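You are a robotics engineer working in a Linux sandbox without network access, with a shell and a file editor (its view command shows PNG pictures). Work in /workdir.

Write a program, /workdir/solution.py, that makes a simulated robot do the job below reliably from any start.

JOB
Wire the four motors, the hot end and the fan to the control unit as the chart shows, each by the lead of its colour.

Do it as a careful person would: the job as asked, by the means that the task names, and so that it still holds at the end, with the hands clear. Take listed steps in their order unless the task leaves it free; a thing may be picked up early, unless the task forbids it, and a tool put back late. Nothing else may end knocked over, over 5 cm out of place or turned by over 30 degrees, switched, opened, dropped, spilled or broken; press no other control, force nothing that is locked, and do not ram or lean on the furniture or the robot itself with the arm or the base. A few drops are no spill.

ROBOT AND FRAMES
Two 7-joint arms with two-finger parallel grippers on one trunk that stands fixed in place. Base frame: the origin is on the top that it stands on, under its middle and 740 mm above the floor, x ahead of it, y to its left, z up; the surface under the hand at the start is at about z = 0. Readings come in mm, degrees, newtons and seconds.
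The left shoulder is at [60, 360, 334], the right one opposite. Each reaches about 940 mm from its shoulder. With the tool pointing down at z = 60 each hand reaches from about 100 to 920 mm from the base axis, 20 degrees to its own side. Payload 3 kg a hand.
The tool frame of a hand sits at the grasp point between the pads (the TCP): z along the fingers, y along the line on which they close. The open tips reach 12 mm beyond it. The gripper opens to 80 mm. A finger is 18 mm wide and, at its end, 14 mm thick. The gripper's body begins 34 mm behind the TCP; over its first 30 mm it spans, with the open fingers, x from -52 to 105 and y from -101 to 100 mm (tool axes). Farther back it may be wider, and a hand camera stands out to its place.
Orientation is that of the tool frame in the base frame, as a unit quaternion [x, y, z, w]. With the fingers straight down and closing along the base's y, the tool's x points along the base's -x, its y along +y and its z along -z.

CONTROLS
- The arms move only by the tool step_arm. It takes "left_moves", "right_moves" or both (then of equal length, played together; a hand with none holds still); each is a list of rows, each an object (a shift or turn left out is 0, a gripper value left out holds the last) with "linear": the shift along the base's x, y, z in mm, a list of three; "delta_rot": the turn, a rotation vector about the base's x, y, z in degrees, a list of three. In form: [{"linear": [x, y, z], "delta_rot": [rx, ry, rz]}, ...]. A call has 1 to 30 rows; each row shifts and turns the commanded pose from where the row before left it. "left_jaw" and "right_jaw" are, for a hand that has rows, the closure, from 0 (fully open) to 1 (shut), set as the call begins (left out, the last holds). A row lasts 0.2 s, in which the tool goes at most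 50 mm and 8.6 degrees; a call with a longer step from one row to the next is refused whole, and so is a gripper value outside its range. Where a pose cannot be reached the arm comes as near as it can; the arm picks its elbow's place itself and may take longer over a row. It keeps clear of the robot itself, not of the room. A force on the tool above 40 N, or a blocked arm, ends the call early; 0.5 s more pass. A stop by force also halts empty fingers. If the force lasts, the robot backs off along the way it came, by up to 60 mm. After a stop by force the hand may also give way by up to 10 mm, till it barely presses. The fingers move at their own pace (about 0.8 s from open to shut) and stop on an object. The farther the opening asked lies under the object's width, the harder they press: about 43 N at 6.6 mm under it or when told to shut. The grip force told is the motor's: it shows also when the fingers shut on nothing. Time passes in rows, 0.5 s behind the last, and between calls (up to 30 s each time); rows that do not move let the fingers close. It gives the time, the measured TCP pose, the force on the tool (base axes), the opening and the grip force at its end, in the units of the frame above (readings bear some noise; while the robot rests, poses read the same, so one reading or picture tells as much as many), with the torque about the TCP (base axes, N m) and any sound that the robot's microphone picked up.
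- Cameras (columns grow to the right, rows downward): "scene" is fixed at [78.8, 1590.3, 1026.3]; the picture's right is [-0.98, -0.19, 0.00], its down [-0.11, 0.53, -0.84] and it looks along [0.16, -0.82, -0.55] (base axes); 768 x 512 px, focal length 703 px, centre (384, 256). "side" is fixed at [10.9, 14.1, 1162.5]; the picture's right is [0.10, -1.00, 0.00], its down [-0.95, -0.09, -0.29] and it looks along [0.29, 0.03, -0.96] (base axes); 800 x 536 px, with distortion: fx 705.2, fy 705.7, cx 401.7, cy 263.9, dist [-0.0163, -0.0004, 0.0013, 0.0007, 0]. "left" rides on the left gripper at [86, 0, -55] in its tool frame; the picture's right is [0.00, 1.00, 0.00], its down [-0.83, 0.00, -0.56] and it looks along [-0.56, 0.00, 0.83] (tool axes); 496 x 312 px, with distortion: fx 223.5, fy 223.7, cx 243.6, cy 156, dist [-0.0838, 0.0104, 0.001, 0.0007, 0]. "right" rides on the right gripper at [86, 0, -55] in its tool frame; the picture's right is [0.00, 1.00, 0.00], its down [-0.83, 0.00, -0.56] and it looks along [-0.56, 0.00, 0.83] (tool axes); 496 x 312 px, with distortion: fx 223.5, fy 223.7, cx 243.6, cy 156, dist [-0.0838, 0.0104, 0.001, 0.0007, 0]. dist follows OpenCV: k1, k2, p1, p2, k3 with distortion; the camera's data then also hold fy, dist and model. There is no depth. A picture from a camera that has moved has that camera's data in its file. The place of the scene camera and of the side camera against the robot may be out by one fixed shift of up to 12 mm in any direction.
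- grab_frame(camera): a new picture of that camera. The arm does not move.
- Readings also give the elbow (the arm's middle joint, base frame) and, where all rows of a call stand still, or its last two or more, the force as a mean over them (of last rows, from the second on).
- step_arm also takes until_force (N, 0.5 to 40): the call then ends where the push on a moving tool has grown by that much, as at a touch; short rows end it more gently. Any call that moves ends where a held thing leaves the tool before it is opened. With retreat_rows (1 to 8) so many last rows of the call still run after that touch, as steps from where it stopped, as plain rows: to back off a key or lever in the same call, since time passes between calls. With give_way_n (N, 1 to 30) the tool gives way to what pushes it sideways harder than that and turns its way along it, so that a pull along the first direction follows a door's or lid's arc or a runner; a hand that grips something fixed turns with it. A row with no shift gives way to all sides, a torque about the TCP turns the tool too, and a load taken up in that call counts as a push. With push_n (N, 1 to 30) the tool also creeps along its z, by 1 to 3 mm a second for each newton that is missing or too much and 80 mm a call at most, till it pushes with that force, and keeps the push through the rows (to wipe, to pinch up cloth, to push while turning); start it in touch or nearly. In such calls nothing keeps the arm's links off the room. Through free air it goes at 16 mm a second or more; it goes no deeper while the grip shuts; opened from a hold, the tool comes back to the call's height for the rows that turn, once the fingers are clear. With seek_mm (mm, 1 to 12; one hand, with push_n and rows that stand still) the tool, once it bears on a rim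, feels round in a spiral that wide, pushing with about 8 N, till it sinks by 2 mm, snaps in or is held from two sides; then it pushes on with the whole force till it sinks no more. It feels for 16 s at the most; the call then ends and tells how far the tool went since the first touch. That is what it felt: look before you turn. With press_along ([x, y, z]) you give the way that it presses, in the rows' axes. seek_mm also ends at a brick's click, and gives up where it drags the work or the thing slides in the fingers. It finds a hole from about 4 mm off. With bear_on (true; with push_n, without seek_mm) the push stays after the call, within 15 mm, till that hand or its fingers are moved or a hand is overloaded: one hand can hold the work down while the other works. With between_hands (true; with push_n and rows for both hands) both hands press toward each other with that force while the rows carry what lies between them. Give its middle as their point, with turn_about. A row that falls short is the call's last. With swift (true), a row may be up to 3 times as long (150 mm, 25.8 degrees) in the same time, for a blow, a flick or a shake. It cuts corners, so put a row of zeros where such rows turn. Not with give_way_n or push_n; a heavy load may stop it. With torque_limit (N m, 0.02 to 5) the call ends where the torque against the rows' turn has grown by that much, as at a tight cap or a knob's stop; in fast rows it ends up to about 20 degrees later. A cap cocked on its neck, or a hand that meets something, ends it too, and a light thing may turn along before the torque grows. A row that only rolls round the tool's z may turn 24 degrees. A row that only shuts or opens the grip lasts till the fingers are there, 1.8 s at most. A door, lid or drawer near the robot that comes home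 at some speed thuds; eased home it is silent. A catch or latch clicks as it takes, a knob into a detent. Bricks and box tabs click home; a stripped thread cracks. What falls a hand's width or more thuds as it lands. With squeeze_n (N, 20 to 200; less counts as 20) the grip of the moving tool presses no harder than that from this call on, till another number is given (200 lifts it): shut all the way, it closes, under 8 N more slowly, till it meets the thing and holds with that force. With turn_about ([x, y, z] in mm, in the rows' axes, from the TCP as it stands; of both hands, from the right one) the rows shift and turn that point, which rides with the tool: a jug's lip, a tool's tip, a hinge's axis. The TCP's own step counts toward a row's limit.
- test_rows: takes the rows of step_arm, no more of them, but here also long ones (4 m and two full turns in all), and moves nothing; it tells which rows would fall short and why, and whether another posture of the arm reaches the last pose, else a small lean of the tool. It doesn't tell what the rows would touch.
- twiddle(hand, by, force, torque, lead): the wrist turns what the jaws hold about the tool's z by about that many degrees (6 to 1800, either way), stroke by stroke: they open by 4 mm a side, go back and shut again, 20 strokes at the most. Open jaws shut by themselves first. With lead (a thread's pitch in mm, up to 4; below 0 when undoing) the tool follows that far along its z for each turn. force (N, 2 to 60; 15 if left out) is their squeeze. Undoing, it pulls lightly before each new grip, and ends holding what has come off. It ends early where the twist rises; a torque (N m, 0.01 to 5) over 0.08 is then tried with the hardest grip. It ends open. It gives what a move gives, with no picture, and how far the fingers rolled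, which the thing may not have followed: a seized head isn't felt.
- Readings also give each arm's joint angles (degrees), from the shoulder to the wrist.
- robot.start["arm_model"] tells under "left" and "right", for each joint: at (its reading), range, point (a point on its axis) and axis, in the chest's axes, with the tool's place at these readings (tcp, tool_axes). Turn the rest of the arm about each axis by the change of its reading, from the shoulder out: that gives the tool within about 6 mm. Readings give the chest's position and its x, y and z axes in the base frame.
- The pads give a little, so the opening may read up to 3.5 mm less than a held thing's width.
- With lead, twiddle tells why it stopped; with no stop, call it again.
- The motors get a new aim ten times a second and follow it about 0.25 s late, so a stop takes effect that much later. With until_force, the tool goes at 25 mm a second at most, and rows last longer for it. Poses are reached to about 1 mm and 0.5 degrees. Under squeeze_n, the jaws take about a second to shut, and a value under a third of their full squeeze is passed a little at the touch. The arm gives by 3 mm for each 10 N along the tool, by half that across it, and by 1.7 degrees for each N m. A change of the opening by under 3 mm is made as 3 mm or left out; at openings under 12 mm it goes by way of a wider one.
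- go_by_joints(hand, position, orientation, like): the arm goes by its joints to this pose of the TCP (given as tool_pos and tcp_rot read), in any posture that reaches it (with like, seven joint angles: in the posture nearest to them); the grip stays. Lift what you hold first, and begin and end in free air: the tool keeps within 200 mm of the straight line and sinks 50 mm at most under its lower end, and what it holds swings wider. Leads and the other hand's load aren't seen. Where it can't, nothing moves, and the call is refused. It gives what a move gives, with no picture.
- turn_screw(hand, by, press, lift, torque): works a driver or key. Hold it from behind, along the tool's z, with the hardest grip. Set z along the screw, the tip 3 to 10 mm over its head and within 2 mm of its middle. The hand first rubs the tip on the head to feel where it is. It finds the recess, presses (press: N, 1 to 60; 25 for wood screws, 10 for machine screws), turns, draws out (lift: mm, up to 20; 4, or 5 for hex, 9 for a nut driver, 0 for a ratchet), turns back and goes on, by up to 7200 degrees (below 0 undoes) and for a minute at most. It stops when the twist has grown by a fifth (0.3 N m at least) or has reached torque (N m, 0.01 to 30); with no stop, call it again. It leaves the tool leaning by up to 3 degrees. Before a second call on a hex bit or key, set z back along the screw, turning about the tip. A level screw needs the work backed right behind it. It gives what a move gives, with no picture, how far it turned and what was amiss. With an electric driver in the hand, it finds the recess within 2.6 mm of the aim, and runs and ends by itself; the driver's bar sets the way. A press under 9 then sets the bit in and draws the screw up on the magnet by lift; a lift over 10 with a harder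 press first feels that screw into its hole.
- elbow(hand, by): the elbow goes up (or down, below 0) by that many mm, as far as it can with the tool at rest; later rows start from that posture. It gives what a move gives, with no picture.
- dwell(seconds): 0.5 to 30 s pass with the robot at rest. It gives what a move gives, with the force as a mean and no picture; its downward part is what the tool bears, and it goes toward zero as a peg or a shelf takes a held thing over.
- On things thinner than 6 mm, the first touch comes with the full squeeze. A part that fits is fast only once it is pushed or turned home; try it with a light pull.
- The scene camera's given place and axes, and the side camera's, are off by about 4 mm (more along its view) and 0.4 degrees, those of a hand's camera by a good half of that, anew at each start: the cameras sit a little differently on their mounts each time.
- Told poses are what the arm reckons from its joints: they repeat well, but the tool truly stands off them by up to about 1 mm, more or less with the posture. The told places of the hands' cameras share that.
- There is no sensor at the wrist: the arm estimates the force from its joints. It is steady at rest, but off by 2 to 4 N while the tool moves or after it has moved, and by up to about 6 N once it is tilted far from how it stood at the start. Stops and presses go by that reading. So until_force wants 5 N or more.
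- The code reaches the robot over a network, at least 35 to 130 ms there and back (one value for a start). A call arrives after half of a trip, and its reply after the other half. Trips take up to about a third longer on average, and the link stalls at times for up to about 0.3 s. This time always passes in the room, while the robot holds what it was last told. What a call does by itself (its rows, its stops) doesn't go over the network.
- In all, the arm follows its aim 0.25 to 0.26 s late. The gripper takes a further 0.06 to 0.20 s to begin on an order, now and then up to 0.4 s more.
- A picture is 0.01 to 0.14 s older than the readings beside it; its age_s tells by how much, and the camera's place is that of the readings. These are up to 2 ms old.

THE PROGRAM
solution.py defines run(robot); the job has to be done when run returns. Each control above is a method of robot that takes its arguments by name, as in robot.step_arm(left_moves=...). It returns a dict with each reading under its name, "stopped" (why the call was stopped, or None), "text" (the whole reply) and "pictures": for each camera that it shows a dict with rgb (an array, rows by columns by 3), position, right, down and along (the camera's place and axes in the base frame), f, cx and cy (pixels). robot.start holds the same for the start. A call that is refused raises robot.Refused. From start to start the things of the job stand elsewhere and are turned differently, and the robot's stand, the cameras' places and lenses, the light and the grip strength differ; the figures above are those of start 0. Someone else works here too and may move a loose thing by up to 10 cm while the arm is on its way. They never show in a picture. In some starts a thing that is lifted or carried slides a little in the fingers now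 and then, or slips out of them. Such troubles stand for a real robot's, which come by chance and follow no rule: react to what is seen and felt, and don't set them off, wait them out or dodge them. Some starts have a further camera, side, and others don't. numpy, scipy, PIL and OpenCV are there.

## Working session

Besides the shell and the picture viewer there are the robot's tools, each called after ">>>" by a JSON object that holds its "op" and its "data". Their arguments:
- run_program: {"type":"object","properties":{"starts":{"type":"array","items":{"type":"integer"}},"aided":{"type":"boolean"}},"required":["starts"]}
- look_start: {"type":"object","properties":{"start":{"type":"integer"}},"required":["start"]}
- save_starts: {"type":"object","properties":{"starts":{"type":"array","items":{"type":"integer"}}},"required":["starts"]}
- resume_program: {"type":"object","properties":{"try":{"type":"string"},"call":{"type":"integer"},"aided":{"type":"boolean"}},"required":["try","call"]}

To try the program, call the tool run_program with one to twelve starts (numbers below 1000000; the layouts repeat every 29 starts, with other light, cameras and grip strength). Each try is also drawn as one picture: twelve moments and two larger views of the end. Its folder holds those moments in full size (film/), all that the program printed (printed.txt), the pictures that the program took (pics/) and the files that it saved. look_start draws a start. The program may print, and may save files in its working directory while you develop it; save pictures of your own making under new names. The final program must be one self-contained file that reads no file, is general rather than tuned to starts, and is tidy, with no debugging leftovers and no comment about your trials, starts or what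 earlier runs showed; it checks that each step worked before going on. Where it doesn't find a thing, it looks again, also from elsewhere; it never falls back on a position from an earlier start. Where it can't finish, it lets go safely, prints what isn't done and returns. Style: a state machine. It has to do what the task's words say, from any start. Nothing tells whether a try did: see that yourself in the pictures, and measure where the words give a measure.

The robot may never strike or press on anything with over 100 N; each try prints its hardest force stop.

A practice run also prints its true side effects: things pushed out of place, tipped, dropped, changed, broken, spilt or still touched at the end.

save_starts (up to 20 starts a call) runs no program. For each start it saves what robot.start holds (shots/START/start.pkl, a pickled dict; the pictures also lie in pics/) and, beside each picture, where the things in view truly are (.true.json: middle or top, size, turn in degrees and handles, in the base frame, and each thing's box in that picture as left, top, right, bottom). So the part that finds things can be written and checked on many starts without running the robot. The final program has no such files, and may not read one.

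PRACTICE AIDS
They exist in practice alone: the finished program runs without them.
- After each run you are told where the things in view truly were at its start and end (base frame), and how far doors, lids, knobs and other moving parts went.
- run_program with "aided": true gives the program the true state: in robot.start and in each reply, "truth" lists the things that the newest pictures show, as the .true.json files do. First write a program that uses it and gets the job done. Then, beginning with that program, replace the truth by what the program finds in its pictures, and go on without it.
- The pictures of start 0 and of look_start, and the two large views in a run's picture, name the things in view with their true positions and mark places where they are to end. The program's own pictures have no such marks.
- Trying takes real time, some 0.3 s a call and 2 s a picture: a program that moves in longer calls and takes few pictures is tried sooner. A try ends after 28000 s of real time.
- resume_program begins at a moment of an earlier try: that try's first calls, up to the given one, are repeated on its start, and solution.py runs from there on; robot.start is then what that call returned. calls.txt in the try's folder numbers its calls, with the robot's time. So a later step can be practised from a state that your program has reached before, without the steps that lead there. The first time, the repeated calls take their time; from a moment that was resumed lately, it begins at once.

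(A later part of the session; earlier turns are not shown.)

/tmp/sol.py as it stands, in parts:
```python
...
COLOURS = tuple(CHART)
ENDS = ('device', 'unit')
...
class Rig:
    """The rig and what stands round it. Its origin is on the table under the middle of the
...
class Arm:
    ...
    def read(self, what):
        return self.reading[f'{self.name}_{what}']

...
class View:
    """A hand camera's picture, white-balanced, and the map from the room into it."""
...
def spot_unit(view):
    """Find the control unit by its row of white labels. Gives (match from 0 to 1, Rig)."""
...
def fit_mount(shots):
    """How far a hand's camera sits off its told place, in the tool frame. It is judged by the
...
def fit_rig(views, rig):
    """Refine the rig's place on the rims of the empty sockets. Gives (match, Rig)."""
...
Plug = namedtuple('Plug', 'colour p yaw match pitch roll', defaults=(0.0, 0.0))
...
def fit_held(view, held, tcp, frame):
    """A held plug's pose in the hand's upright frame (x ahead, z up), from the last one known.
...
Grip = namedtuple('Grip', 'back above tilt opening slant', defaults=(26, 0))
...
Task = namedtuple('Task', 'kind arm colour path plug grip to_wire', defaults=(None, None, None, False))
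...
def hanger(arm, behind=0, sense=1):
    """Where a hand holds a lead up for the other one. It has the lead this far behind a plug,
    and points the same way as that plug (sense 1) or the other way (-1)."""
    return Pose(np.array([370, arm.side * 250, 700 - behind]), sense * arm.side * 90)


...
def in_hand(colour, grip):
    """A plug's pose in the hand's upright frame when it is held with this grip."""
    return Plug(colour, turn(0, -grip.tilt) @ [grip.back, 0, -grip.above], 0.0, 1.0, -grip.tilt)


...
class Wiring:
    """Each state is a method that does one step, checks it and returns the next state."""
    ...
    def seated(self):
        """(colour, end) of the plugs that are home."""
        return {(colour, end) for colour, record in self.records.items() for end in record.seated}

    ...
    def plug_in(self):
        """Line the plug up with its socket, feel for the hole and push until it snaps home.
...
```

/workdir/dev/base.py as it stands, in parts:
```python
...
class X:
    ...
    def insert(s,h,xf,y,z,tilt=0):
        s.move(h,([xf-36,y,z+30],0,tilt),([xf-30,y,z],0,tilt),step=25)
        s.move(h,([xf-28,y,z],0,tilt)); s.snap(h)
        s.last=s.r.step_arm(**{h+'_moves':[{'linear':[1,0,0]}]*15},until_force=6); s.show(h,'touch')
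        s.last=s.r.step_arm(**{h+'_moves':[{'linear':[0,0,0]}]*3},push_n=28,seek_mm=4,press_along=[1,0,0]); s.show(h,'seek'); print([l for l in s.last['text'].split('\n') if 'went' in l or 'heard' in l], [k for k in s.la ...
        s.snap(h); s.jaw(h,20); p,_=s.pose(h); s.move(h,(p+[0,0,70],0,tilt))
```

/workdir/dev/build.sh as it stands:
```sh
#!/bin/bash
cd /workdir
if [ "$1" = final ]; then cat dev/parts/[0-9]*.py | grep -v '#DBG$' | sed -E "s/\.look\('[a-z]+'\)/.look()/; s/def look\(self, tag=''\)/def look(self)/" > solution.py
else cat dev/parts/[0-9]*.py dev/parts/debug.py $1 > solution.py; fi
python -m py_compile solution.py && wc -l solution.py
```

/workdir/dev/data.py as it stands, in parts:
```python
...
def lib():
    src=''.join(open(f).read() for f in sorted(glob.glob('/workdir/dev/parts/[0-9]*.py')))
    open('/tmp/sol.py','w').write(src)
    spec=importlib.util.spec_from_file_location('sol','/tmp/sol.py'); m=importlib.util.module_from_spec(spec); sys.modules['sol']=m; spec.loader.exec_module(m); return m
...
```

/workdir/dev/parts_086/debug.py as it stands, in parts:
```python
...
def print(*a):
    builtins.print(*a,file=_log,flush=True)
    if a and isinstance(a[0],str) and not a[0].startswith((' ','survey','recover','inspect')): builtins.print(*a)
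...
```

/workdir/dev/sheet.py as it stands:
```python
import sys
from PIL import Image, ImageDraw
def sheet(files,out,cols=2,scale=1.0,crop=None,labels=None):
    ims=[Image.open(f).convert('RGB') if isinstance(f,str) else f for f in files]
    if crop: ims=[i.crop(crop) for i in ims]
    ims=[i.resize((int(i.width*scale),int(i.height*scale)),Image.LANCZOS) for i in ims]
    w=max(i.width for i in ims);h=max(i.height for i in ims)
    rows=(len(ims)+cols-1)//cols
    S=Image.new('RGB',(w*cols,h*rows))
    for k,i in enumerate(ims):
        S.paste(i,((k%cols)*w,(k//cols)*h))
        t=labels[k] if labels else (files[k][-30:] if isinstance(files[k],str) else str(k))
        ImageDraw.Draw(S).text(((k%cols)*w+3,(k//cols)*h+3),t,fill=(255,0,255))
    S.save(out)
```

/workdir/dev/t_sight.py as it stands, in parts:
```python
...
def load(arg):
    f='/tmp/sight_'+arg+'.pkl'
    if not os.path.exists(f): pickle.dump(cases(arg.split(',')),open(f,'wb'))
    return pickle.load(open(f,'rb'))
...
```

View /workdir/view/a.png

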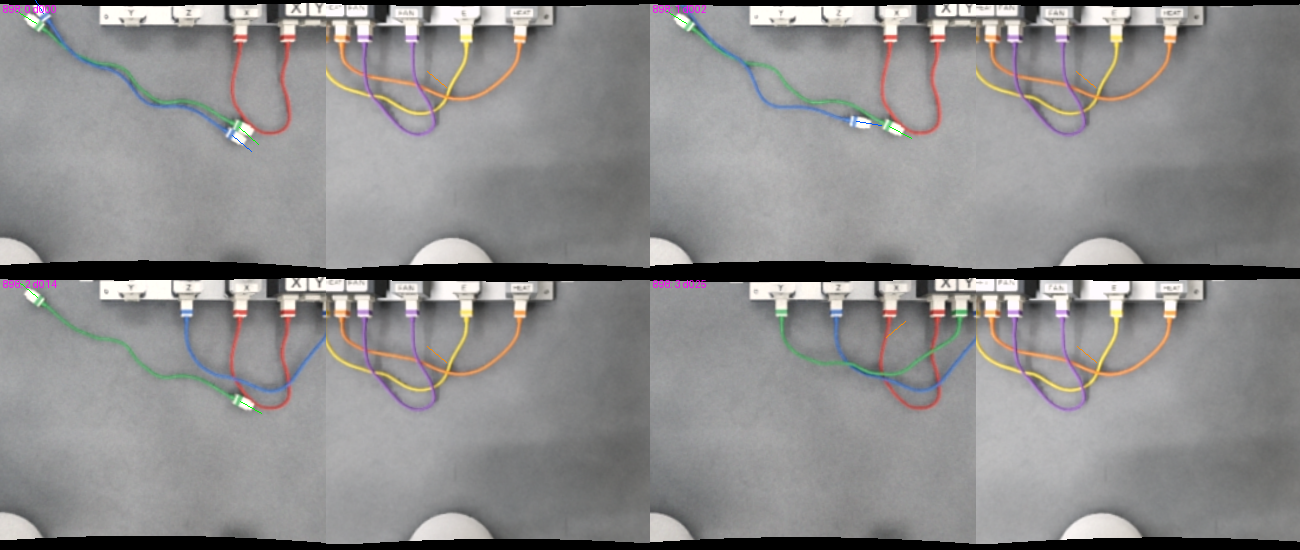

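>>> {"op": "run_program", "data": {"starts": [20010,20011,20012,20013,20014,20015,20016,20017,20018,20019,20020,20021]}}

```text
start 20010: the program ran to its end; ended at 729 s after 430 calls; force stops 0; side effects: none; picture: runs/086_start20010/film.png
truly, at the start (base frame, mm): red lead middle [380.0, 377.0, 3.0]; red plug middle [424.0, 200.0, 6.0], turned -166.0 degrees; red plug middle [328.0, 552.0, 6.0], turned 17.0 degrees; green lead middle [343.0, 344.0, 4.0]; green plug middle [296.0, 168.0, 6.0], turned 167.0 degrees; green plug middle [412.0, 513.0, 6.0], turned -26.0 degrees; blue lead middle [369.0, 210.0, 3.0]; blue plug middle [407.0, 31.0, 6.0], turned -168.0 degrees; blue plug middle [330.0, 389.0, 6.0], turned 13.0 degrees; yellow lead middle [223.0, -113.0, 3.0]; yellow plug middle [232.0, -296.0, 6.0], turned -177.0 degrees; yellow plug middle [214.0, 69.0, 6.0], turned 3.0 degrees; orange lead middle [411.0, -258.0, 3.0]; orange plug middle [382.0, -439.0, 6.0], turned 171.0 degrees; orange plug middle [442.0, -77.0, 6.0], turned -7.0 degrees; purple lead middle [448.0, -275.0, 4.0]
truly, at the end (base frame, mm): red lead middle [360.0, 139.0, 21.0]; red plug middle [454.0, 121.0, 36.0], turned -92.0 degrees; red plug middle [454.0, 190.0, 36.0], turned -92.0 degrees; green lead middle [384.0, 221.0, 31.0]; green plug middle [454.0, 349.0, 37.0], turned -89.0 degrees; green plug middle [454.0, 88.0, 37.0], turned -90.0 degrees; blue lead middle [373.0, 159.0, 24.0]; blue plug middle [454.0, 56.0, 36.0], turned -88.0 degrees; blue plug middle [454.0, 270.0, 36.0], turned -89.0 degrees; yellow lead middle [372.0, -85.0, 24.0]; yellow plug middle [454.0, 24.0, 37.0], turned -89.0 degrees; yellow plug middle [454.0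, -190.0, 37.0], turned -91.0 degrees; orange lead middle [388.0, -139.0, 17.0]; orange plug middle [454.0, -270.0, 36.0], turned -90.0 degrees; orange plug middle [453.0, -9.0, 37.0], turned -86.0 degrees; purple lead middle [361.0, -90.0, 18.0]
All six leads are wired.

start 20011: the program ran to its end; ended at 681 s after 389 calls; force stops 0; side effects: none; picture: runs/086_start20011/film.png
truly, at the start (base frame, mm): red lead middle [173.0, 25.0, 3.0]; red plug middle [231.0, -149.0, 6.0], turned -161.0 degrees; red plug middle [115.0, 198.0, 6.0], turned 19.0 degrees; green lead middle [427.0, 88.0, 3.0]; green plug middle [447.0, -94.0, 6.0], turned -174.0 degrees; green plug middle [408.0, 270.0, 6.0], turned 6.0 degrees; blue lead middle [418.0, -30.0, 3.0]; blue plug middle [438.0, -212.0, 6.0], turned -174.0 degrees; blue plug middle [398.0, 152.0, 6.0], turned 6.0 degrees; yellow lead middle [339.0, -309.0, 3.0]; yellow plug middle [401.0, -481.0, 6.0], turned -160.0 degrees; yellow plug middle [276.0, -137.0, 6.0], turned 20.0 degrees; orange lead middle [391.0, -433.0, 4.0]; orange plug middle [407.0, -614.0, 6.0], turned -179.0 degrees; orange plug middle [401.0, -248.0, 6.0], turned 1.0 degrees; purple lead middle [315.0, -380.0, 4.0]
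truly, at the end (base frame, mm): red lead middle [359.0, -51.0, 19.0]; red plug middle [454.0, -10.0, 36.0], turned -90.0 degrees; red plug middle [454.0, -80.0, 36.0], turned -90.0 degrees; green lead middle [386.0, 21.0, 23.0]; green plug middle [454.0, -112.0, 36.0], turned -90.0 degrees; green plug middle [454.0, 150.0, 36.0], turned -89.0 degrees; blue lead middle [373.0, -37.0, 17.0]; blue plug middle [454.0, 70.0, 36.0], turned -89.0 degrees; blue plug middle [454.0, -143.0, 36.0], turned -92.0 degrees; yellow lead middle [373.0, -285.0, 20.0]; yellow plug middle [454.0, -390.0, 36.0], turned -90.0 degrees; yellow plug middle [454.0, -176.0, 37.0], turned -91.0 degrees; orange lead middle [383.0, -340.0, 27.0]; orange plug middle [454.0, -470.0, 36.0], turned -91.0 degrees; orange plug middle [454.0, -208.0, 37.0], turned -90.0 degrees; purple lead middle [361.0, -289.0, 15.0]
All six leads are wired.

start 20012: the program ran to its end; ended at 849 s after 488 calls; force stops 0; side effects: none; picture: runs/086_start20012/film.png
truly, at the start (base frame, mm): red lead middle [163.0, 108.0, 3.0]; red plug middle [159.0, -75.0, 6.0], turned 179.0 degrees; red plug middle [166.0, 291.0, 6.0], turned -1.0 degrees; green lead middle [429.0, 78.0, 3.0]; green plug middle [430.0, -105.0, 6.0], turned 180.0 degrees; green plug middle [429.0, 261.0, 6.0], turned -1.0 degrees; blue lead middle [442.0, 219.0, 3.0]; blue plug middle [446.0, 36.0, 6.0], turned -178.0 degrees; blue plug middle [435.0, 402.0, 6.0], turned 2.0 degrees; yellow lead middle [382.0, -390.0, 3.0]; yellow plug middle [349.0, -570.0, 6.0], turned 170.0 degrees; yellow plug middle [415.0, -210.0, 6.0], turned -10.0 degrees; orange lead middle [250.0, -235.0, 4.0]; orange plug middle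 [228.0, -416.0, 6.0], turned 175.0 degrees; orange plug middle [272.0, -54.0, 6.0], turned -6.0 degrees; purple lead middle [246.0, -163.0, 3.0]
truly, at the end (base frame, mm): red lead middle [359.0, 50.0, 16.0]; red plug middle [454.0, 90.0, 36.0], turned 90.0 degrees; red plug middle [454.0, 20.0, 36.0], turned -90.0 degrees; green lead middle [388.0, 122.0, 17.0]; green plug middle [454.0, 250.0, 36.0], turned -90.0 degrees; green plug middle [454.0, -11.0, 36.0], turned -92.0 degrees; blue lead middle [372.0, 63.0, 26.0]; blue plug middle [454.0, 170.0, 36.0], turned -90.0 degrees; blue plug middle [454.0, -44.0, 37.0], turned -90.0 degrees; yellow lead middle [373.0, -185.0, 19.0]; yellow plug middle [454.0, -290.0, 37.0], turned -90.0 degrees; yellow plug middle [454.0, -76.0, 37.0], turned -90.0 degrees; orange lead middle [386.0, -238.0, 23.0]; orange plug middle [454.0, -108.0, 37.0], turned -90.0 degrees; orange plug middle [454.0, -370.0, 36.0], turned -90.0 degrees; purple lead middle [360.0, -187.0, 19.0]
Setback: the left arm did not arrive: out of reach
All six leads are wired.

start 20013: the program ran to its end; ended at 889 s after 494 calls; force stops 0; side effects: none; picture: runs/086_start20013/film.png
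truly, at the start (base frame, mm): red lead middle [292.0, 228.0, 5.0]; red plug middle [334.0, 51.0, 6.0], turned -165.0 degrees; red plug middle [240.0, 401.0, 6.0], turned 22.0 degrees; green lead middle [284.0, 177.0, 3.0]; green plug middle [276.0, -4.0, 6.0], turned -180.0 degrees; green plug middle [292.0, 359.0, 6.0], turned 5.0 degrees; blue lead middle [367.0, 225.0, 3.0]; blue plug middle [373.0, 42.0, 6.0], turned -178.0 degrees; blue plug middle [362.0, 408.0, 6.0], turned 2.0 degrees; yellow lead middle [195.0, -157.0, 3.0]; yellow plug middle [231.0, -337.0, 6.0], turned -169.0 degrees; yellow plug middle [159.0, 22.0, 6.0], turned 11.0 degrees; orange lead middle [317.0, -328.0, 3.0]; orange plug middle [315.0, -511.0, 6.0], turned 180.0 degrees; orange plug middle [318.0, -145.0, 6.0], turned 0.0 degrees; purple lead middle [419.0, -182.0, 3.0]
truly, at the end (base frame, mm): red lead middle [360.0, 62.0, 21.0]; red plug middle [454.0, 90.0, 37.0], turned -90.0 degrees; red plug middle [454.0, 20.0, 37.0], turned -90.0 degrees; green lead middle [389.0, 118.0, 26.0]; green plug middle [454.0, 250.0, 37.0], turned -89.0 degrees; green plug middle [454.0, -13.0, 36.0], turned -88.0 degrees; blue lead middle [374.0, 64.0, 17.0]; blue plug middle [453.0, -44.0, 37.0], turned -91.0 degrees; blue plug middle [454.0, 170.0, 36.0], turned -90.0 degrees; yellow lead middle [374.0, -181.0, 25.0]; yellow plug middle [454.0, -290.0, 37.0], turned 89.0 degrees; yellow plug middle [454.0, -76.0, 37.0], turned 90.0 degrees; orange lead middle [386.0, -238.0, 25.0]; orange plug middle [454.0, -108.0, 37.0], turned -90.0 degrees; orange plug middle [454.0, -370.0, 36.0], turned -91.0 degrees; purple lead middle [361.0, -185.0, 17.0]
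All six leads are wired.

start 20014: the program ran to its end; ended at 806 s after 438 calls; force stops 0; side effects: none; picture: runs/086_start20014/film.png
truly, at the start (base frame, mm): red lead middle [213.0, 264.0, 3.0]; red plug middle [158.0, 89.0, 6.0], turned 162.0 degrees; red plug middle [268.0, 439.0, 6.0], turned -18.0 degrees; green lead middle [401.0, 311.0, 3.0]; green plug middle [395.0, 129.0, 6.0], turned -178.0 degrees; green plug middle [404.0, 494.0, 6.0], turned 4.0 degrees; blue lead middle [361.0, 258.0, 3.0]; blue plug middle [381.0, 78.0, 6.0], turned -168.0 degrees; blue plug middle [380.0, 438.0, 6.0], turned -14.0 degrees; yellow lead middle [253.0, -116.0, 4.0]; yellow plug middle [234.0, -298.0, 6.0], turned 175.0 degrees; yellow plug middle [272.0, 65.0, 6.0], turned -5.0 degrees; orange lead middle [232.0, -183.0, 3.0]; orange plug middle [283.0, -359.0, 6.0], turned -164.0 degrees; orange plug middle [180.0, -7.0, 6.0], turned 16.0 degrees; purple lead middle [438.0, -271.0, 3.0]
truly, at the end (base frame, mm): red lead middle [362.0, 135.0, 19.0]; red plug middle [453.0, 120.0, 37.0], turned -90.0 degrees; red plug middle [454.0, 190.0, 37.0], turned -90.0 degrees; green lead middle [387.0, 219.0, 21.0]; green plug middle [453.0, 349.0, 37.0], turned -87.0 degrees; green plug middle [454.0, 87.0, 36.0], turned -88.0 degrees; blue lead middle [372.0, 161.0, 24.0]; blue plug middle [454.0, 56.0, 36.0], turned -91.0 degrees; blue plug middle [454.0, 270.0, 36.0], turned 90.0 degrees; yellow lead middle [372.0, -85.0, 27.0]; yellow plug middle [454.0, 24.0, 37.0], turned -91.0 degrees; yellow plug middle [453.0, -190.0, 37.0], turned -90.0 degrees; orange lead middle [384.0, -138.0, 29.0]; orange plug middle [453.0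, -8.0, 37.0], turned -90.0 degrees; orange plug middle [454.0, -270.0, 36.0], turned -91.0 degrees; purple lead middle [364.0, -50.0, 25.0]
All six leads are wired.

start 20015: the program ran to its end; ended at 630 s after 374 calls; force stops 0; side effects: none; picture: runs/086_start20015/film.png
truly, at the start (base frame, mm): red lead middle [217.0, 79.0, 3.0]; red plug middle [189.0, -102.0, 6.0], turned 171.0 degrees; red plug middle [245.0, 260.0, 6.0], turned -9.0 degrees; green lead middle [420.0, 169.0, 3.0]; green plug middle [432.0, -14.0, 6.0], turned -176.0 degrees; green plug middle [407.0, 351.0, 6.0], turned 4.0 degrees; blue lead middle [347.0, 218.0, 3.0]; blue plug middle [336.0, 36.0, 6.0], turned 176.0 degrees; blue plug middle [359.0, 401.0, 6.0], turned -4.0 degrees; yellow lead middle [326.0, -388.0, 3.0]; yellow plug middle [376.0, -564.0, 6.0], turned -164.0 degrees; yellow plug middle [275.0, -212.0, 6.0], turned 16.0 degrees; orange lead middle [297.0, -204.0, 3.0]; orange plug middle [309.0, -388.0, 6.0], turned -171.0 degrees; orange plug middle [253.0, -26.0, 6.0], turned 9.0 degrees; purple lead middle [456.0, -268.0, 3.0]
truly, at the end (base frame, mm): red lead middle [359.0, 52.0, 18.0]; red plug middle [454.0, 90.0, 36.0], turned -91.0 degrees; red plug middle [454.0, 20.0, 36.0], turned -90.0 degrees; green lead middle [388.0, 120.0, 22.0]; green plug middle [454.0, -13.0, 36.0], turned -88.0 degrees; green plug middle [454.0, 250.0, 37.0], turned -89.0 degrees; blue lead middle [374.0, 63.0, 18.0]; blue plug middle [454.0, -44.0, 36.0], turned -90.0 degrees; blue plug middle [454.0, 170.0, 36.0], turned -90.0 degrees; yellow lead middle [372.0, -185.0, 21.0]; yellow plug middle [454.0, -290.0, 36.0], turned -90.0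 degrees; yellow plug middle [454.0, -76.0, 36.0], turned -90.0 degrees; orange lead middle [385.0, -238.0, 24.0]; orange plug middle [454.0, -370.0, 36.0], turned -90.0 degrees; orange plug middle [454.0, -108.0, 37.0], turned -90.0 degrees; purple lead middle [361.0, -164.0, 15.0]
All six leads are wired.

start 20016: the program ran to its end; ended at 728 s after 415 calls; force stops 0; side effects: none; picture: runs/086_start20016/film.png
truly, at the start (base frame, mm): red lead middle [204.0, 240.0, 3.0]; red plug middle [239.0, 61.0, 6.0], turned -169.0 degrees; red plug middle [168.0, 420.0, 6.0], turned 11.0 degrees; green lead middle [412.0, 332.0, 3.0]; green plug middle [387.0, 151.0, 6.0], turned 167.0 degrees; green plug middle [436.0, 514.0, 6.0], turned -3.0 degrees; blue lead middle [426.0, 162.0, 3.0]; blue plug middle [418.0, -21.0, 6.0], turned 177.0 degrees; blue plug middle [435.0, 345.0, 6.0], turned -3.0 degrees; yellow lead middle [298.0, -256.0, 3.0]; yellow plug middle [314.0, -438.0, 6.0], turned -175.0 degrees; yellow plug middle [278.0, -76.0, 6.0], turned 4.0 degrees; orange lead middle [293.0, -213.0, 4.0]; orange plug middle [264.0, -393.0, 6.0], turned 173.0 degrees; orange plug middle [315.0, -33.0, 6.0], turned -5.0 degrees; purple lead middle [327.0, -108.0, 6.0]
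truly, at the end (base frame, mm): red lead middle [359.0, 151.0, 19.0]; red plug middle [454.0, 190.0, 36.0], turned -90.0 degrees; red plug middle [454.0, 120.0, 36.0], turned -90.0 degrees; green lead middle [386.0, 219.0, 22.0]; green plug middle [454.0, 88.0, 37.0], turned -90.0 degrees; green plug middle [454.0, 350.0, 37.0], turned -90.0 degrees; blue lead middle [375.0, 162.0, 17.0]; blue plug middle [454.0, 270.0, 37.0], turned -90.0 degrees; blue plug middle [453.0, 56.0, 37.0], turned -90.0 degrees; yellow lead middle [373.0, -87.0, 17.0]; yellow plug middle [453.0, 23.0, 36.0], turned -87.0 degrees; yellow plug middle [454.0, -190.0, 36.0], turned -90.0 degrees; orange lead middle [386.0, -139.0, 22.0]; orange plug middle [454.0, -270.0, 36.0], turned -91.0 degrees; orange plug middle [453.0, -9.0, 37.0], turned -87.0 degrees; purple lead middle [360.0, -85.0, 17.0]
All six leads are wired.

start 20017: the program ran to its end; ended at 684 s after 399 calls; force stops 0; side effects: none; picture: runs/086_start20017/film.png
truly, at the start (base frame, mm): red lead middle [184.0, 156.0, 3.0]; red plug middle [189.0, -27.0, 6.0], turned -178.0 degrees; red plug middle [179.0, 339.0, 6.0], turned 2.0 degrees; green lead middle [430.0, 354.0, 3.0]; green plug middle [412.0, 172.0, 8.0], turned 175.0 degrees; green plug middle [453.0, 536.0, 6.0], turned -8.0 degrees; blue lead middle [397.0, 246.0, 3.0]; blue plug middle [413.0, 64.0, 6.0], turned -175.0 degrees; blue plug middle [382.0, 428.0, 6.0], turned 5.0 degrees; yellow lead middle [146.0, -65.0, 3.0]; yellow plug middle [164.0, -248.0, 6.0], turned -174.0 degrees; yellow plug middle [128.0, 117.0, 6.0], turned 6.0 degrees; orange lead middle [215.0, -150.0, 3.0]; orange plug middle [193.0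, -332.0, 6.0], turned 173.0 degrees; orange plug middle [237.0, 31.0, 6.0], turned -7.0 degrees; purple lead middle [403.0, -197.0, 3.0]
truly, at the end (base frame, mm): red lead middle [358.0, 152.0, 18.0]; red plug middle [454.0, 190.0, 36.0], turned -90.0 degrees; red plug middle [453.0, 120.0, 37.0], turned -90.0 degrees; green lead middle [386.0, 220.0, 23.0]; green plug middle [454.0, 88.0, 36.0], turned -88.0 degrees; green plug middle [453.0, 350.0, 37.0], turned -88.0 degrees; blue lead middle [374.0, 162.0, 17.0]; blue plug middle [454.0, 56.0, 36.0], turned -89.0 degrees; blue plug middle [454.0, 270.0, 37.0], turned -88.0 degrees; yellow lead middle [372.0, -86.0, 23.0]; yellow plug middle [453.0, 23.0, 37.0], turned -88.0 degrees; yellow plug middle [454.0, -190.0, 36.0], turned -90.0 degrees; orange lead middle [386.0, -138.0, 24.0]; orange plug middle [454.0, -8.0, 37.0], turned -90.0 degrees; orange plug middle [454.0, -270.0, 36.0], turned -90.0 degrees; purple lead middle [360.0, -85.0, 16.0]
All six leads are wired.

start 20018: the program ran to its end; ended at 657 s after 363 calls; force stops 0; side effects: none; picture: runs/086_start20018/film.png
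truly, at the start (base frame, mm): red lead middle [274.0, 400.0, 3.0]; red plug middle [227.0, 223.0, 6.0], turned 165.0 degrees; red plug middle [321.0, 577.0, 6.0], turned -15.0 degrees; green lead middle [223.0, 296.0, 6.0]; green plug middle [247.0, 115.0, 6.0], turned -173.0 degrees; green plug middle [203.0, 478.0, 6.0], turned 7.0 degrees; blue lead middle [339.0, 333.0, 3.0]; blue plug middle [344.0, 150.0, 6.0], turned -179.0 degrees; blue plug middle [335.0, 516.0, 6.0], turned 1.0 degrees; yellow lead middle [145.0, -44.0, 3.0]; yellow plug middle [193.0, -221.0, 6.0], turned -165.0 degrees; yellow plug middle [97.0, 132.0, 6.0], turned 15.0 degrees; orange lead middle [256.0, -107.0, 3.0]; orange plug middle [316.0, -280.0, 6.0], turned -161.0 degrees; orange plug middle [196.0, 66.0, 6.0], turned 19.0 degrees; purple lead middle [404.0, -110.0, 3.0]
truly, at the end (base frame, mm): red lead middle [358.0, 200.0, 18.0]; red plug middle [454.0, 171.0, 36.0], turned -91.0 degrees; red plug middle [454.0, 240.0, 36.0], turned -91.0 degrees; green lead middle [385.0, 271.0, 28.0]; green plug middle [454.0, 400.0, 37.0], turned -89.0 degrees; green plug middle [454.0, 138.0, 37.0], turned -90.0 degrees; blue lead middle [373.0, 215.0, 18.0]; blue plug middle [454.0, 320.0, 36.0], turned -89.0 degrees; blue plug middle [454.0, 107.0, 36.0], turned -92.0 degrees; yellow lead middle [373.0, -34.0, 23.0]; yellow plug middle [454.0, 74.0, 37.0], turned -90.0 degrees; yellow plug middle [454.0, -140.0, 37.0], turned -91.0 degrees; orange lead middle [358.0, -107.0, 13.0]; orange plug middle [397.0, 46.0, 8.0], turned -55.0 degrees; orange plug middle [454.0, -220.0, 36.0], turned -91.0 degrees; purple lead middle [361.0, -37.0, 14.0]
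Setback: the orange plug did not go into the unit
Not done: orange lead at the control unit

start 20019: the program ran to its end; ended at 728 s after 439 calls; force stops 0; side effects: none; picture: runs/086_start20019/film.png
truly, at the start (base frame, mm): red lead middle [212.0, 254.0, 3.0]; red plug middle [204.0, 71.0, 6.0], turned 178.0 degrees; red plug middle [219.0, 437.0, 6.0], turned -2.0 degrees; green lead middle [378.0, 390.0, 4.0]; green plug middle [407.0, 211.0, 6.0], turned -166.0 degrees; green plug middle [355.0, 570.0, 6.0], turned 9.0 degrees; blue lead middle [417.0, 299.0, 3.0]; blue plug middle [459.0, 121.0, 6.0], turned -167.0 degrees; blue plug middle [377.0, 477.0, 9.0], turned 10.0 degrees; yellow lead middle [179.0, -42.0, 3.0]; yellow plug middle [231.0, -217.0, 6.0], turned -163.0 degrees; yellow plug middle [127.0, 134.0, 6.0], turned 17.0 degrees; orange lead middle [414.0, -102.0, 3.0]; orange plug middle [418.0, -285.0, 6.0], turned -179.0 degrees; orange plug middle [411.0, 81.0, 6.0], turned 1.0 degrees; purple lead middle [328.0, -121.0, 3.0]
truly, at the end (base frame, mm): red lead middle [359.0, 202.0, 18.0]; red plug middle [454.0, 240.0, 36.0], turned -90.0 degrees; red plug middle [454.0, 170.0, 36.0], turned -90.0 degrees; green lead middle [386.0, 272.0, 22.0]; green plug middle [454.0, 139.0, 36.0], turned -92.0 degrees; green plug middle [454.0, 400.0, 37.0], turned -90.0 degrees; blue lead middle [374.0, 213.0, 17.0]; blue plug middle [454.0, 106.0, 36.0], turned -90.0 degrees; blue plug middle [454.0, 320.0, 36.0], turned -89.0 degrees; yellow lead middle [372.0, -35.0, 24.0]; yellow plug middle [454.0, 74.0, 36.0], turned -89.0 degrees; yellow plug middle [454.0, -140.0, 36.0], turned -90.0 degrees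; orange lead middle [394.0, -87.0, 22.0]; orange plug middle [454.0, -220.0, 36.0], turned 90.0 degrees; orange plug middle [454.0, 42.0, 37.0], turned -90.0 degrees; purple lead middle [360.0, -18.0, 19.0]
All six leads are wired.

start 20020: the program ran to its end; ended at 877 s after 505 calls; force stops 0; side effects: none; picture: runs/086_start20020/film.png
truly, at the start (base frame, mm): red lead middle [391.0, 346.0, 3.0]; red plug middle [446.0, 171.0, 6.0], turned -162.0 degrees; red plug middle [335.0, 520.0, 6.0], turned 18.0 degrees; green lead middle [238.0, 203.0, 5.0]; green plug middle [168.0, 34.0, 6.0], turned 158.0 degrees; green plug middle [296.0, 377.0, 7.0], turned -19.0 degrees; blue lead middle [340.0, 298.0, 3.0]; blue plug middle [397.0, 124.0, 6.0], turned -162.0 degrees; blue plug middle [283.0, 472.0, 6.0], turned 18.0 degrees; yellow lead middle [220.0, -74.0, 3.0]; yellow plug middle [241.0, -256.0, 6.0], turned -174.0 degrees; yellow plug middle [200.0, 107.0, 6.0], turned 6.0 degrees; orange lead middle [387.0, -280.0, 3.0]; orange plug middle [343.0, -457.0, 6.0], turned 166.0 degrees; orange plug middle [431.0, -102.0, 6.0], turned -14.0 degrees; purple lead middle [370.0, -205.0, 3.0]
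truly, at the end (base frame, mm): red lead middle [359.0, 154.0, 16.0]; red plug middle [454.0, 120.0, 36.0], turned -90.0 degrees; red plug middle [454.0, 190.0, 36.0], turned -90.0 degrees; green lead middle [388.0, 224.0, 27.0]; green plug middle [454.0, 350.0, 37.0], turned -90.0 degrees; green plug middle [454.0, 88.0, 37.0], turned -90.0 degrees; blue lead middle [382.0, 158.0, 25.0]; blue plug middle [454.0, 270.0, 36.0], turned -89.0 degrees; blue plug middle [454.0, 56.0, 36.0], turned 89.0 degrees; yellow lead middle [373.0, -85.0, 20.0]; yellow plug middle [454.0, 24.0, 37.0], turned -90.0 degrees; yellow plug middle [454.0, -190.0, 36.0], turned -90.0 degrees; orange lead middle [384.0, -136.0, 27.0]; orange plug middle [453.0, -270.0, 36.0], turned -92.0 degrees; orange plug middle [454.0, -8.0, 36.0], turned -90.0 degrees; purple lead middle [364.0, -56.0, 19.0]
Setback: the hand does not fit at the green lead
Setback: the hand does not fit at the green lead
Setback: the hand does not fit at the orange lead
All six leads are wired.

start 20021: the program ran to its end; ended at 840 s after 471 calls; force stops 0; side effects: none; picture: runs/086_start20021/film.png
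truly, at the start (base frame, mm): red lead middle [179.0, 149.0, 3.0]; red plug middle [115.0, -22.0, 6.0], turned 160.0 degrees; red plug middle [243.0, 320.0, 6.0], turned -20.0 degrees; green lead middle [300.0, 183.0, 3.0]; green plug middle [284.0, 1.0, 6.0], turned 175.0 degrees; green plug middle [317.0, 366.0, 6.0], turned -5.0 degrees; blue lead middle [406.0, 181.0, 3.0]; blue plug middle [427.0, -1.0, 6.0], turned -173.0 degrees; blue plug middle [385.0, 363.0, 6.0], turned 7.0 degrees; yellow lead middle [364.0, -152.0, 4.0]; yellow plug middle [381.0, -333.0, 6.0], turned -178.0 degrees; yellow plug middle [351.0, 30.0, 6.0], turned 0.0 degrees; orange lead middle [406.0, -311.0, 3.0]; orange plug middle [397.0, -494.0, 6.0], turned 177.0 degrees; orange plug middle [415.0, -128.0, 6.0], turned -3.0 degrees; purple lead middle [360.0, -159.0, 3.0]
truly, at the end (base frame, mm): red lead middle [359.0, 98.0, 19.0]; red plug middle [454.0, 70.0, 37.0], turned -90.0 degrees; red plug middle [454.0, 140.0, 37.0], turned -90.0 degrees; green lead middle [387.0, 171.0, 21.0]; green plug middle [454.0, 300.0, 36.0], turned -89.0 degrees; green plug middle [454.0, 38.0, 36.0], turned -91.0 degrees; blue lead middle [374.0, 114.0, 16.0]; blue plug middle [454.0, 7.0, 36.0], turned -91.0 degrees; blue plug middle [454.0, 220.0, 36.0], turned -90.0 degrees; yellow lead middle [373.0, -135.0, 26.0]; yellow plug middle [454.0, -26.0, 37.0], turned 90.0 degrees; yellow plug middle [454.0, -240.0, 36.0], turned 89.0 degrees; orange lead middle [384.0, -187.0, 31.0]; orange plug middle [454.0, -320.0, 36.0], turned -91.0 degrees; orange plug middle [454.0, -58.0, 37.0], turned -90.0 degrees; purple lead middle [359.0, -133.0, 20.0]
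Setback: the jaws stopped at 2.0 mm, so they do not have the yellow lead alone
All six leads are wired.
```

```bash
cd /workdir; ls runs/086_start20018 runs/086_start20018/pics | head -20; ls runs/086_start20018/pics | wc -l; ls runs/086_start20018/pics | grep png | tr '\n' ' '; cat runs/086_start20018/printed.txt
```

```text
runs/086_start20018:
calls.txt
film
film.png
pics
printed.txt
solution.py

runs/086_start20018/pics:
000_left.json
000_left.png
000_right.json
000_right.png
000_scene.json
000_scene.png
000_side.json
000_side.png
007_left.json
007_left.png
009_right.json
184
000_left.png 000_right.png 000_scene.png 000_side.png 007_left.png 009_right.png 011_left.png 014_right.png 020_left.png 023_left.png 029_right.png 031_right.png 035_left.png 036_right.png 041_left.png 043_left.png 058_right.png 061_right.png 063_right.png 067_right.png 069_left.png 075_left.png 084_right.png 093_left.png 094_right.png 099_left.png 101_left.png 115_right.png 117_right.png 120_right.png 123_right.png 125_left.png 131_left.png 139_right.png 147_left.png 148_right.png 153_left.png 155_left.png 168_right.png 170_right.png 172_right.png 175_right.png 178_left.png 183_left.png 191_right.png 199_left.png 200_right.png 204_right.png 217_left.png 219_left.png 221_left.png 224_left.png 237_right.png 239_right.png 241_right.png 244_right.png 246_left.png 252_right.png 261_left.png 269_left.png 271_right.png 275_right.png 277_right.png 289_left.png 291_left.png 293_left.png 296_left.png 299_right.png 304_right.png 311_left.png 317_left.png 323_left.png 328_left.png 344_left.png 345_right.png 349_left.png 351_left.png 363_right.png 365_right.png 367_right.png 370_right.png 372_left.png 377_right.png 386_left.png 393_left.png 394_right.png 398_left.png 399_right.png 402_left.png 403_right.png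 406_left.png 407_right.png Setback: the orange plug did not go into the unit
Not done: orange lead at the control unit
```

View /workdir/runs/086_start20018/film.png

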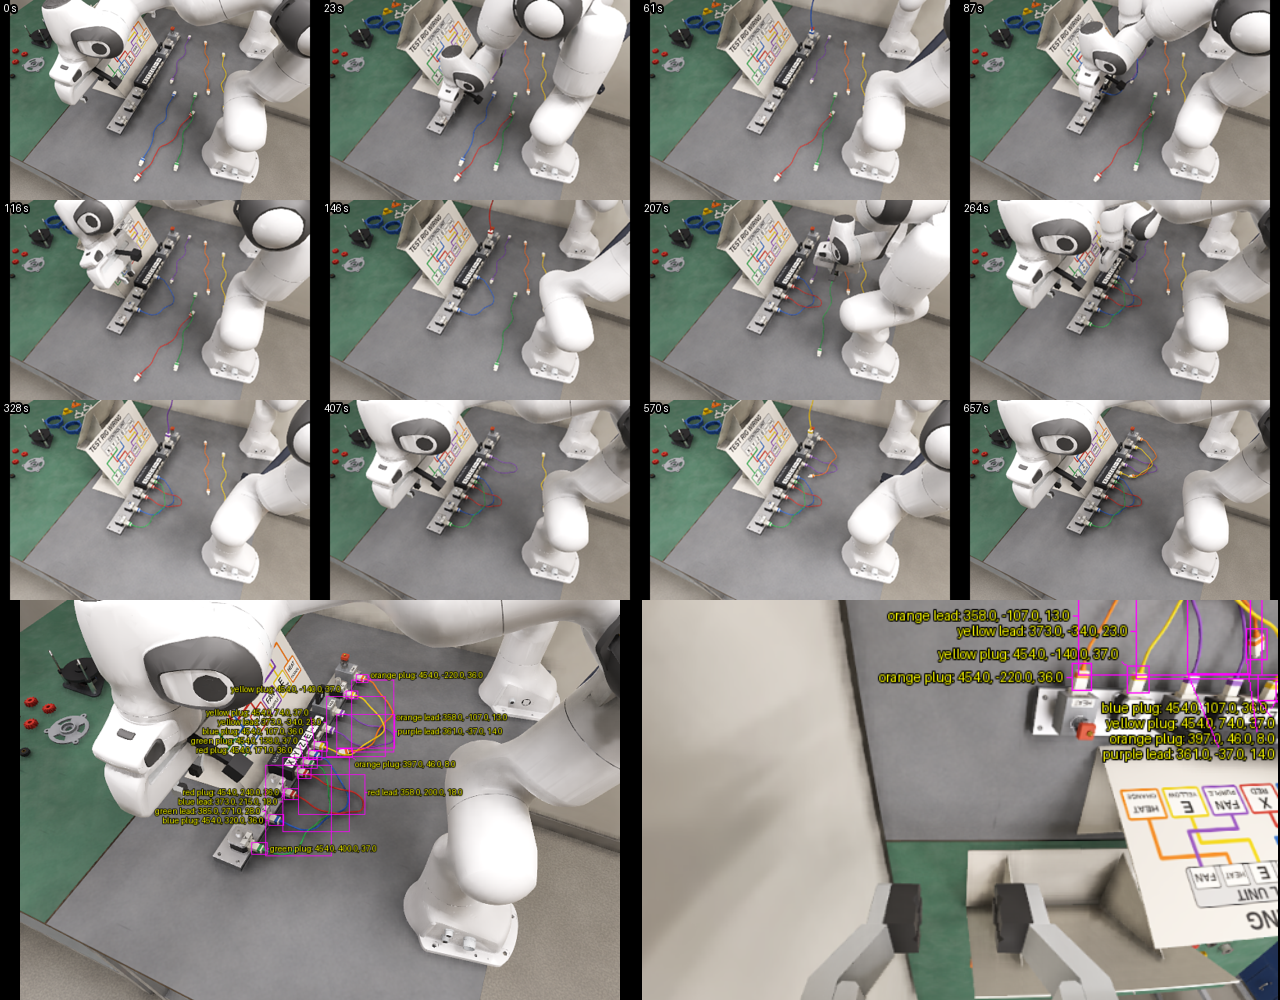

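```bash
cd /workdir; python - <<'E'
import sys; sys.path.insert(0,'dev')
from sheet import *
ns=['293_left','296_left','311_left','317_left','323_left','328_left']
sheet([Image.open(f'runs/086_start20018/pics/{n}.png').convert('RGB') for n in ns],'view/a.png',cols=3,scale=3,crop=(164,100,324,260),labels=ns)
E
sed -n '292,335p' runs/086_start20018/calls.txt | tr '\n' ';'; cat runs/086_start20018/pics/311_left.json
```

```text
292 537.0 s step_arm;293 539.8 s step_arm;294 540.9 s step_arm;295 542.3 s step_arm;296 543.1 s step_arm;297 545.5 s go_by_joints;298 547.1 s go_by_joints;299 547.2 s grab_frame;300 547.4 s grab_frame;301 550.5 s go_by_joints;302 551.3 s step_arm;303 554.2 s go_by_joints;304 554.4 s grab_frame;305 555.9 s step_arm;306 556.0 s grab_frame;307 557.0 s step_arm;308 558.9 s step_arm;309 559.9 s step_arm;310 561.3 s step_arm;311 563.7 s step_arm;312 566.9 s go_by_joints;313 567.9 s step_arm;314 570.0 s go_by_joints;315 574.6 s dwell;316 578.4 s step_arm;317 578.6 s grab_frame;318 580.4 s step_arm;319 580.6 s grab_frame;320 582.8 s step_arm;321 582.9 s grab_frame;322 584.5 s step_arm;323 587.0 s step_arm;324 587.1 s grab_frame;325 590.8 s step_arm;326 590.9 s grab_frame;327 595.2 s step_arm;328 596.0 s go_by_joints;329 597.2 s step_arm;330 598.5 s step_arm;331 598.6 s grab_frame;332 599.7 s step_arm;333 603.3 s step_arm;334 612.9 s step_arm;335 614.3 s step_arm;{"position": [339.5, 40.4, 98.2], "right": [0.002, 1.0, 0.0036], "down": [0.8225, -0.0036, 0.5687], "along": [0.5687, 0.0018, -0.8225], "f": 223.5, "cx": 243.6, "cy": 156.0, "fy": 223.7, "dist": [-0.0838, 0.0104, 0.001, 0.0007, 0], "model": "radial", "age_s": 0.049}
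```

View /workdir/view/a.png

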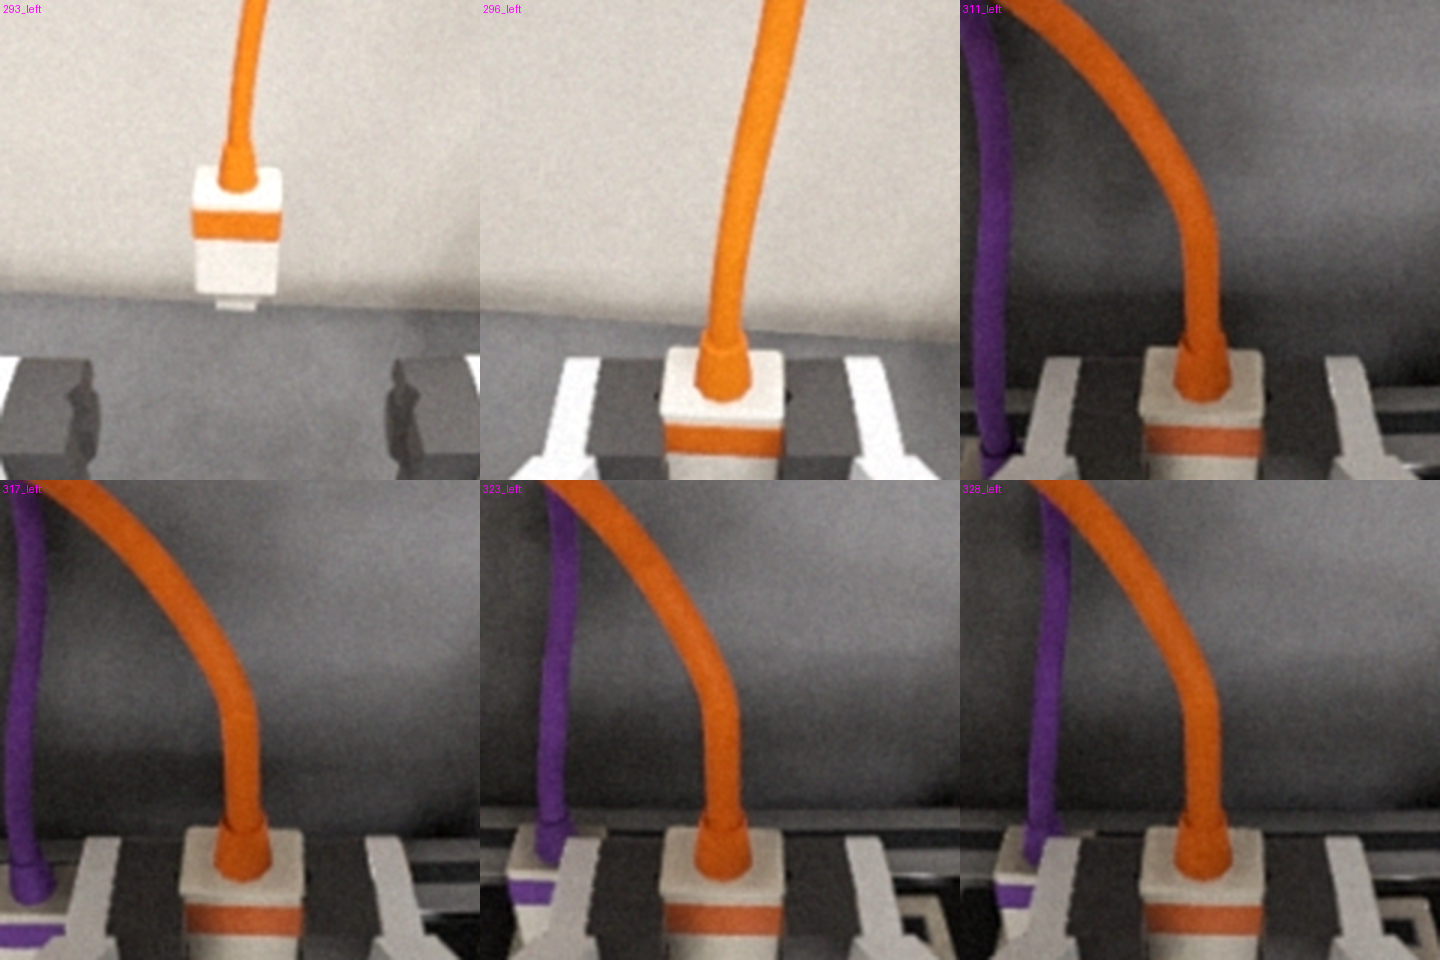

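```bash
cd /workdir; for n in 311 317 323 328; do python -c "
import json;d=json.load(open('runs/086_start20018/pics/${n}_left.json'));print(d['position'],d['along'],d['right'])"; done; sed -n '250,292p' runs/086_start20018/calls.txt | tr '\n' ';'; grep -c grab_frame runs/086_start20018/calls.txt; ls runs/086_start20018/pics | grep -c png; python - <<'E'
import glob
g=[l.split() for l in open('/workdir/runs/086_start20018/calls.txt') if 'grab' in l]
p=sorted(f.split('/')[-1][:-4] for f in glob.glob('/workdir/runs/086_start20018/pics/*.png'))[4:]
print([(a[0],a[1],b) for a,b in zip(g,p)][54:70])
E
```

```text
[339.5, 40.4, 98.2] [0.5687, 0.0018, -0.8225] [0.002, 1.0, 0.0036]
[339.6, 45.2, 106.5] [0.569, -0.0041, -0.8223] [0.0051, 1.0, -0.0015]
[342.5, 39.5, 112.8] [0.5735, -0.0028, -0.8192] [0.0019, 1.0, -0.0021]
[343.4, 37.7, 112.2] [0.5693, -0.0006, -0.8222] [0.0003, 1.0, -0.0005]
250 420.6 s step_arm;251 420.7 s grab_frame;252 422.9 s step_arm;253 423.0 s grab_frame;254 424.5 s step_arm;255 425.7 s step_arm;256 425.9 s grab_frame;257 428.8 s step_arm;258 428.9 s grab_frame;259 432.4 s step_arm;260 433.6 s go_by_joints;261 435.0 s step_arm;262 436.3 s step_arm;263 436.4 s grab_frame;264 437.8 s step_arm;265 441.8 s step_arm;266 444.0 s step_arm;267 445.4 s step_arm;268 447.6 s go_by_joints;269 448.9 s step_arm;270 449.0 s grab_frame;271 450.1 s step_arm;272 454.0 s step_arm;273 467.1 s step_arm;274 468.3 s step_arm;275 468.5 s grab_frame;276 469.6 s step_arm;277 473.5 s step_arm;278 485.9 s step_arm;279 487.1 s step_arm;280 487.2 s grab_frame;281 488.4 s step_arm;282 492.4 s step_arm;283 509.3 s step_arm;284 510.5 s step_arm;285 510.6 s grab_frame;286 511.7 s step_arm;287 515.8 s step_arm;288 532.6 s step_arm;289 533.8 s step_arm;290 534.9 s step_arm;291 535.7 s go_by_joints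;292 537.0 s step_arm;88
92
[('223', '369.7', '261_left'), ('231', '386.5', '269_left'), ('232', '386.7', '271_right'), ('236', '393.7', '275_right'), ('238', '395.2', '277_right'), ('249', '419.4', '289_left'), ('251', '420.7', '291_left'), ('253', '423.0', '293_left'), ('256', '425.9', '296_left'), ('258', '428.9', '299_right'), ('263', '436.4', '304_right'), ('270', '449.0', '311_left'), ('275', '468.5', '317_left'), ('280', '487.2', '323_left'), ('285', '510.6', '328_left'), ('299', '547.2', '344_left')]
```

```bash
cd /workdir; cat > dev/rebuild.py <<'E'
# calibration of an unaided try from its saved pictures
import sys,json; sys.path.insert(0,'dev')
from data import *
S=lib()
CAM=np.array([[0,1,0],[-0.83,0,-0.56],[-0.56,0,0.83]])
def load(run,name):
    d=json.load(open(f'runs/{run}/pics/{name}.json')); d['rgb']=np.array(Image.open(f'runs/{run}/pics/{name}.png').convert('RGB')); return d
def tool(d,st,hand):
    p0=st['pictures'][hand]; R0=Rotation.from_quat(st[hand+'_tcp_rot']).as_matrix()
    C=np.array([p0['right'],p0['down'],p0['along']])@R0; o=(np.array(p0['position'])-st[hand+'_tool_pos'])@R0
    R=Rotation.from_matrix(np.array([d['right'],d['down'],d['along']]).T@C).as_matrix()
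    return np.array(d['position'])-R@o,R
def calibrate(run):
    s=int(run.split('start')[1]); st=pickle.load(open(f'shots/{s%29}/start.pkl','rb'))
    names=sorted(f.split('/')[-1][:-4] for f in glob.glob(f'runs/{run}/pics/*.png'))[4:]
    out={}
    sp=[S.spot_unit(S.View(load(run,n))) for n in names[:4]]; rig=max(sp,key=lambda x:x[0])[1]
    for hand in S.SIDES:
        sh=[(S.View(load(run,n)),*tool(load(run,n),st,hand)) for n in names[:4] if hand in n]
        m=S.fit_mount(sh)
        vs=[S.View(load(run,n),tool(load(run,n),st,hand)[1]@m) for n in names[4:8] if hand in n]
        out[hand]=(m,*S.fit_rig(vs,rig))
    return st,out
if __name__=='__main__':
    run='086_start20018'; st,cal=calibrate(run)
    for h,(m,match,r) in cal.items(): print(h,m,match,r.origin,r.yaw)
    held=S.in_hand('orange',S.Grip(4,9.5,0,44)); print(held)
    for n in ['296_left','311_left','317_left','323_left','328_left']:
        d=load(run,n); p,R=tool(d,st,'left'); v=S.View(d,R@cal['left'][0])
        held=S.fit_held(v,held,p,R*[-1,1,-1]); print(n,p,held.p,round(held.yaw,1),round(held.pitch,1),round(held.match,2))
    open('dev/exp_resume.py','w').write(f'''
def run(robot):
    job=Wiring(robot); ALL={{(c,e) for c in COLOURS for e in ENDS}}
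    for n,(r,m) in { {h:([*map(float,r.origin[:2]),float(r.yaw)],m.tolist()) for h,(m,_,r) in cal.items()}!r}.items(): job.arms[n].rig=job.rig=Rig(*r); job.arms[n].mount=np.array(m)
    #STATE
''')
E
python dev/rebuild.py
```

```text
left [-1.91 -0.09  2.53] 0.5788601040840149 [463.77  89.11   0.  ] 0.007239510474100594
right [ 1.04 -0.91  0.67] 0.6275101900100708 [464.43  90.47   0.  ] 0.0795676204073115
Plug(colour='orange', p=array([ 4. ,  0. , -9.5]), yaw=0.0, match=1.0, pitch=0, roll=0.0)
296_left [ 370.89 -170.21  367.97] [ 4.85 -0.28 -7.95] -1.8 -0.3 0.75
311_left [424.71  40.64  44.66] [ 4.62 -0.29 -7.79] -1.6 -0.3 0.71
317_left [424.83  44.9   52.99] [ 4.37 -0.13 -7.74] -0.9 -0.4 0.71
323_left [428.02  39.44  59.76] [ 4.06 -0.06 -7.48] -0.5 -0.3 0.73
328_left [428.65  37.86  58.72] [ 3.76 -0.05 -7.22] -0.5 -0.2 0.74
```

```bash
cd /workdir; cp dev/exp_resume.py /tmp/res20018.py; python - <<'E'
import pickle
s=open('/tmp/res20018.py').read()
s=s.replace("    #STATE\n","""    for c,e in ALL:
        if c!='yellow' and (c,e)!=('orange','unit'): job.records[c].seated.add(e)
    arm=job.arm=job.arms['left']; job.task=Task('pick',arm,'orange',[hanger(arm)]*2)
    job.held[arm]=Plug('orange',np.array([4.85,-0.28,-7.95]),-1.8,0.75,-0.3)
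    play=arm.play
    def loud(rows,**k):
        r=play(rows,**k)
        if 'push_n' in k or 'until_force' in k: print('  TEXT',r['text'][:900].replace(chr(10),' | '))
        return r
    arm.play=loud
    try: print(job.plug_in().__name__)
    except Setback as e: print('Setback',e)
""")
open('dev/exp_resume.py','w').write(s)
E
dev/build.sh dev/exp_resume.py
```

```text
1851 solution.py
```

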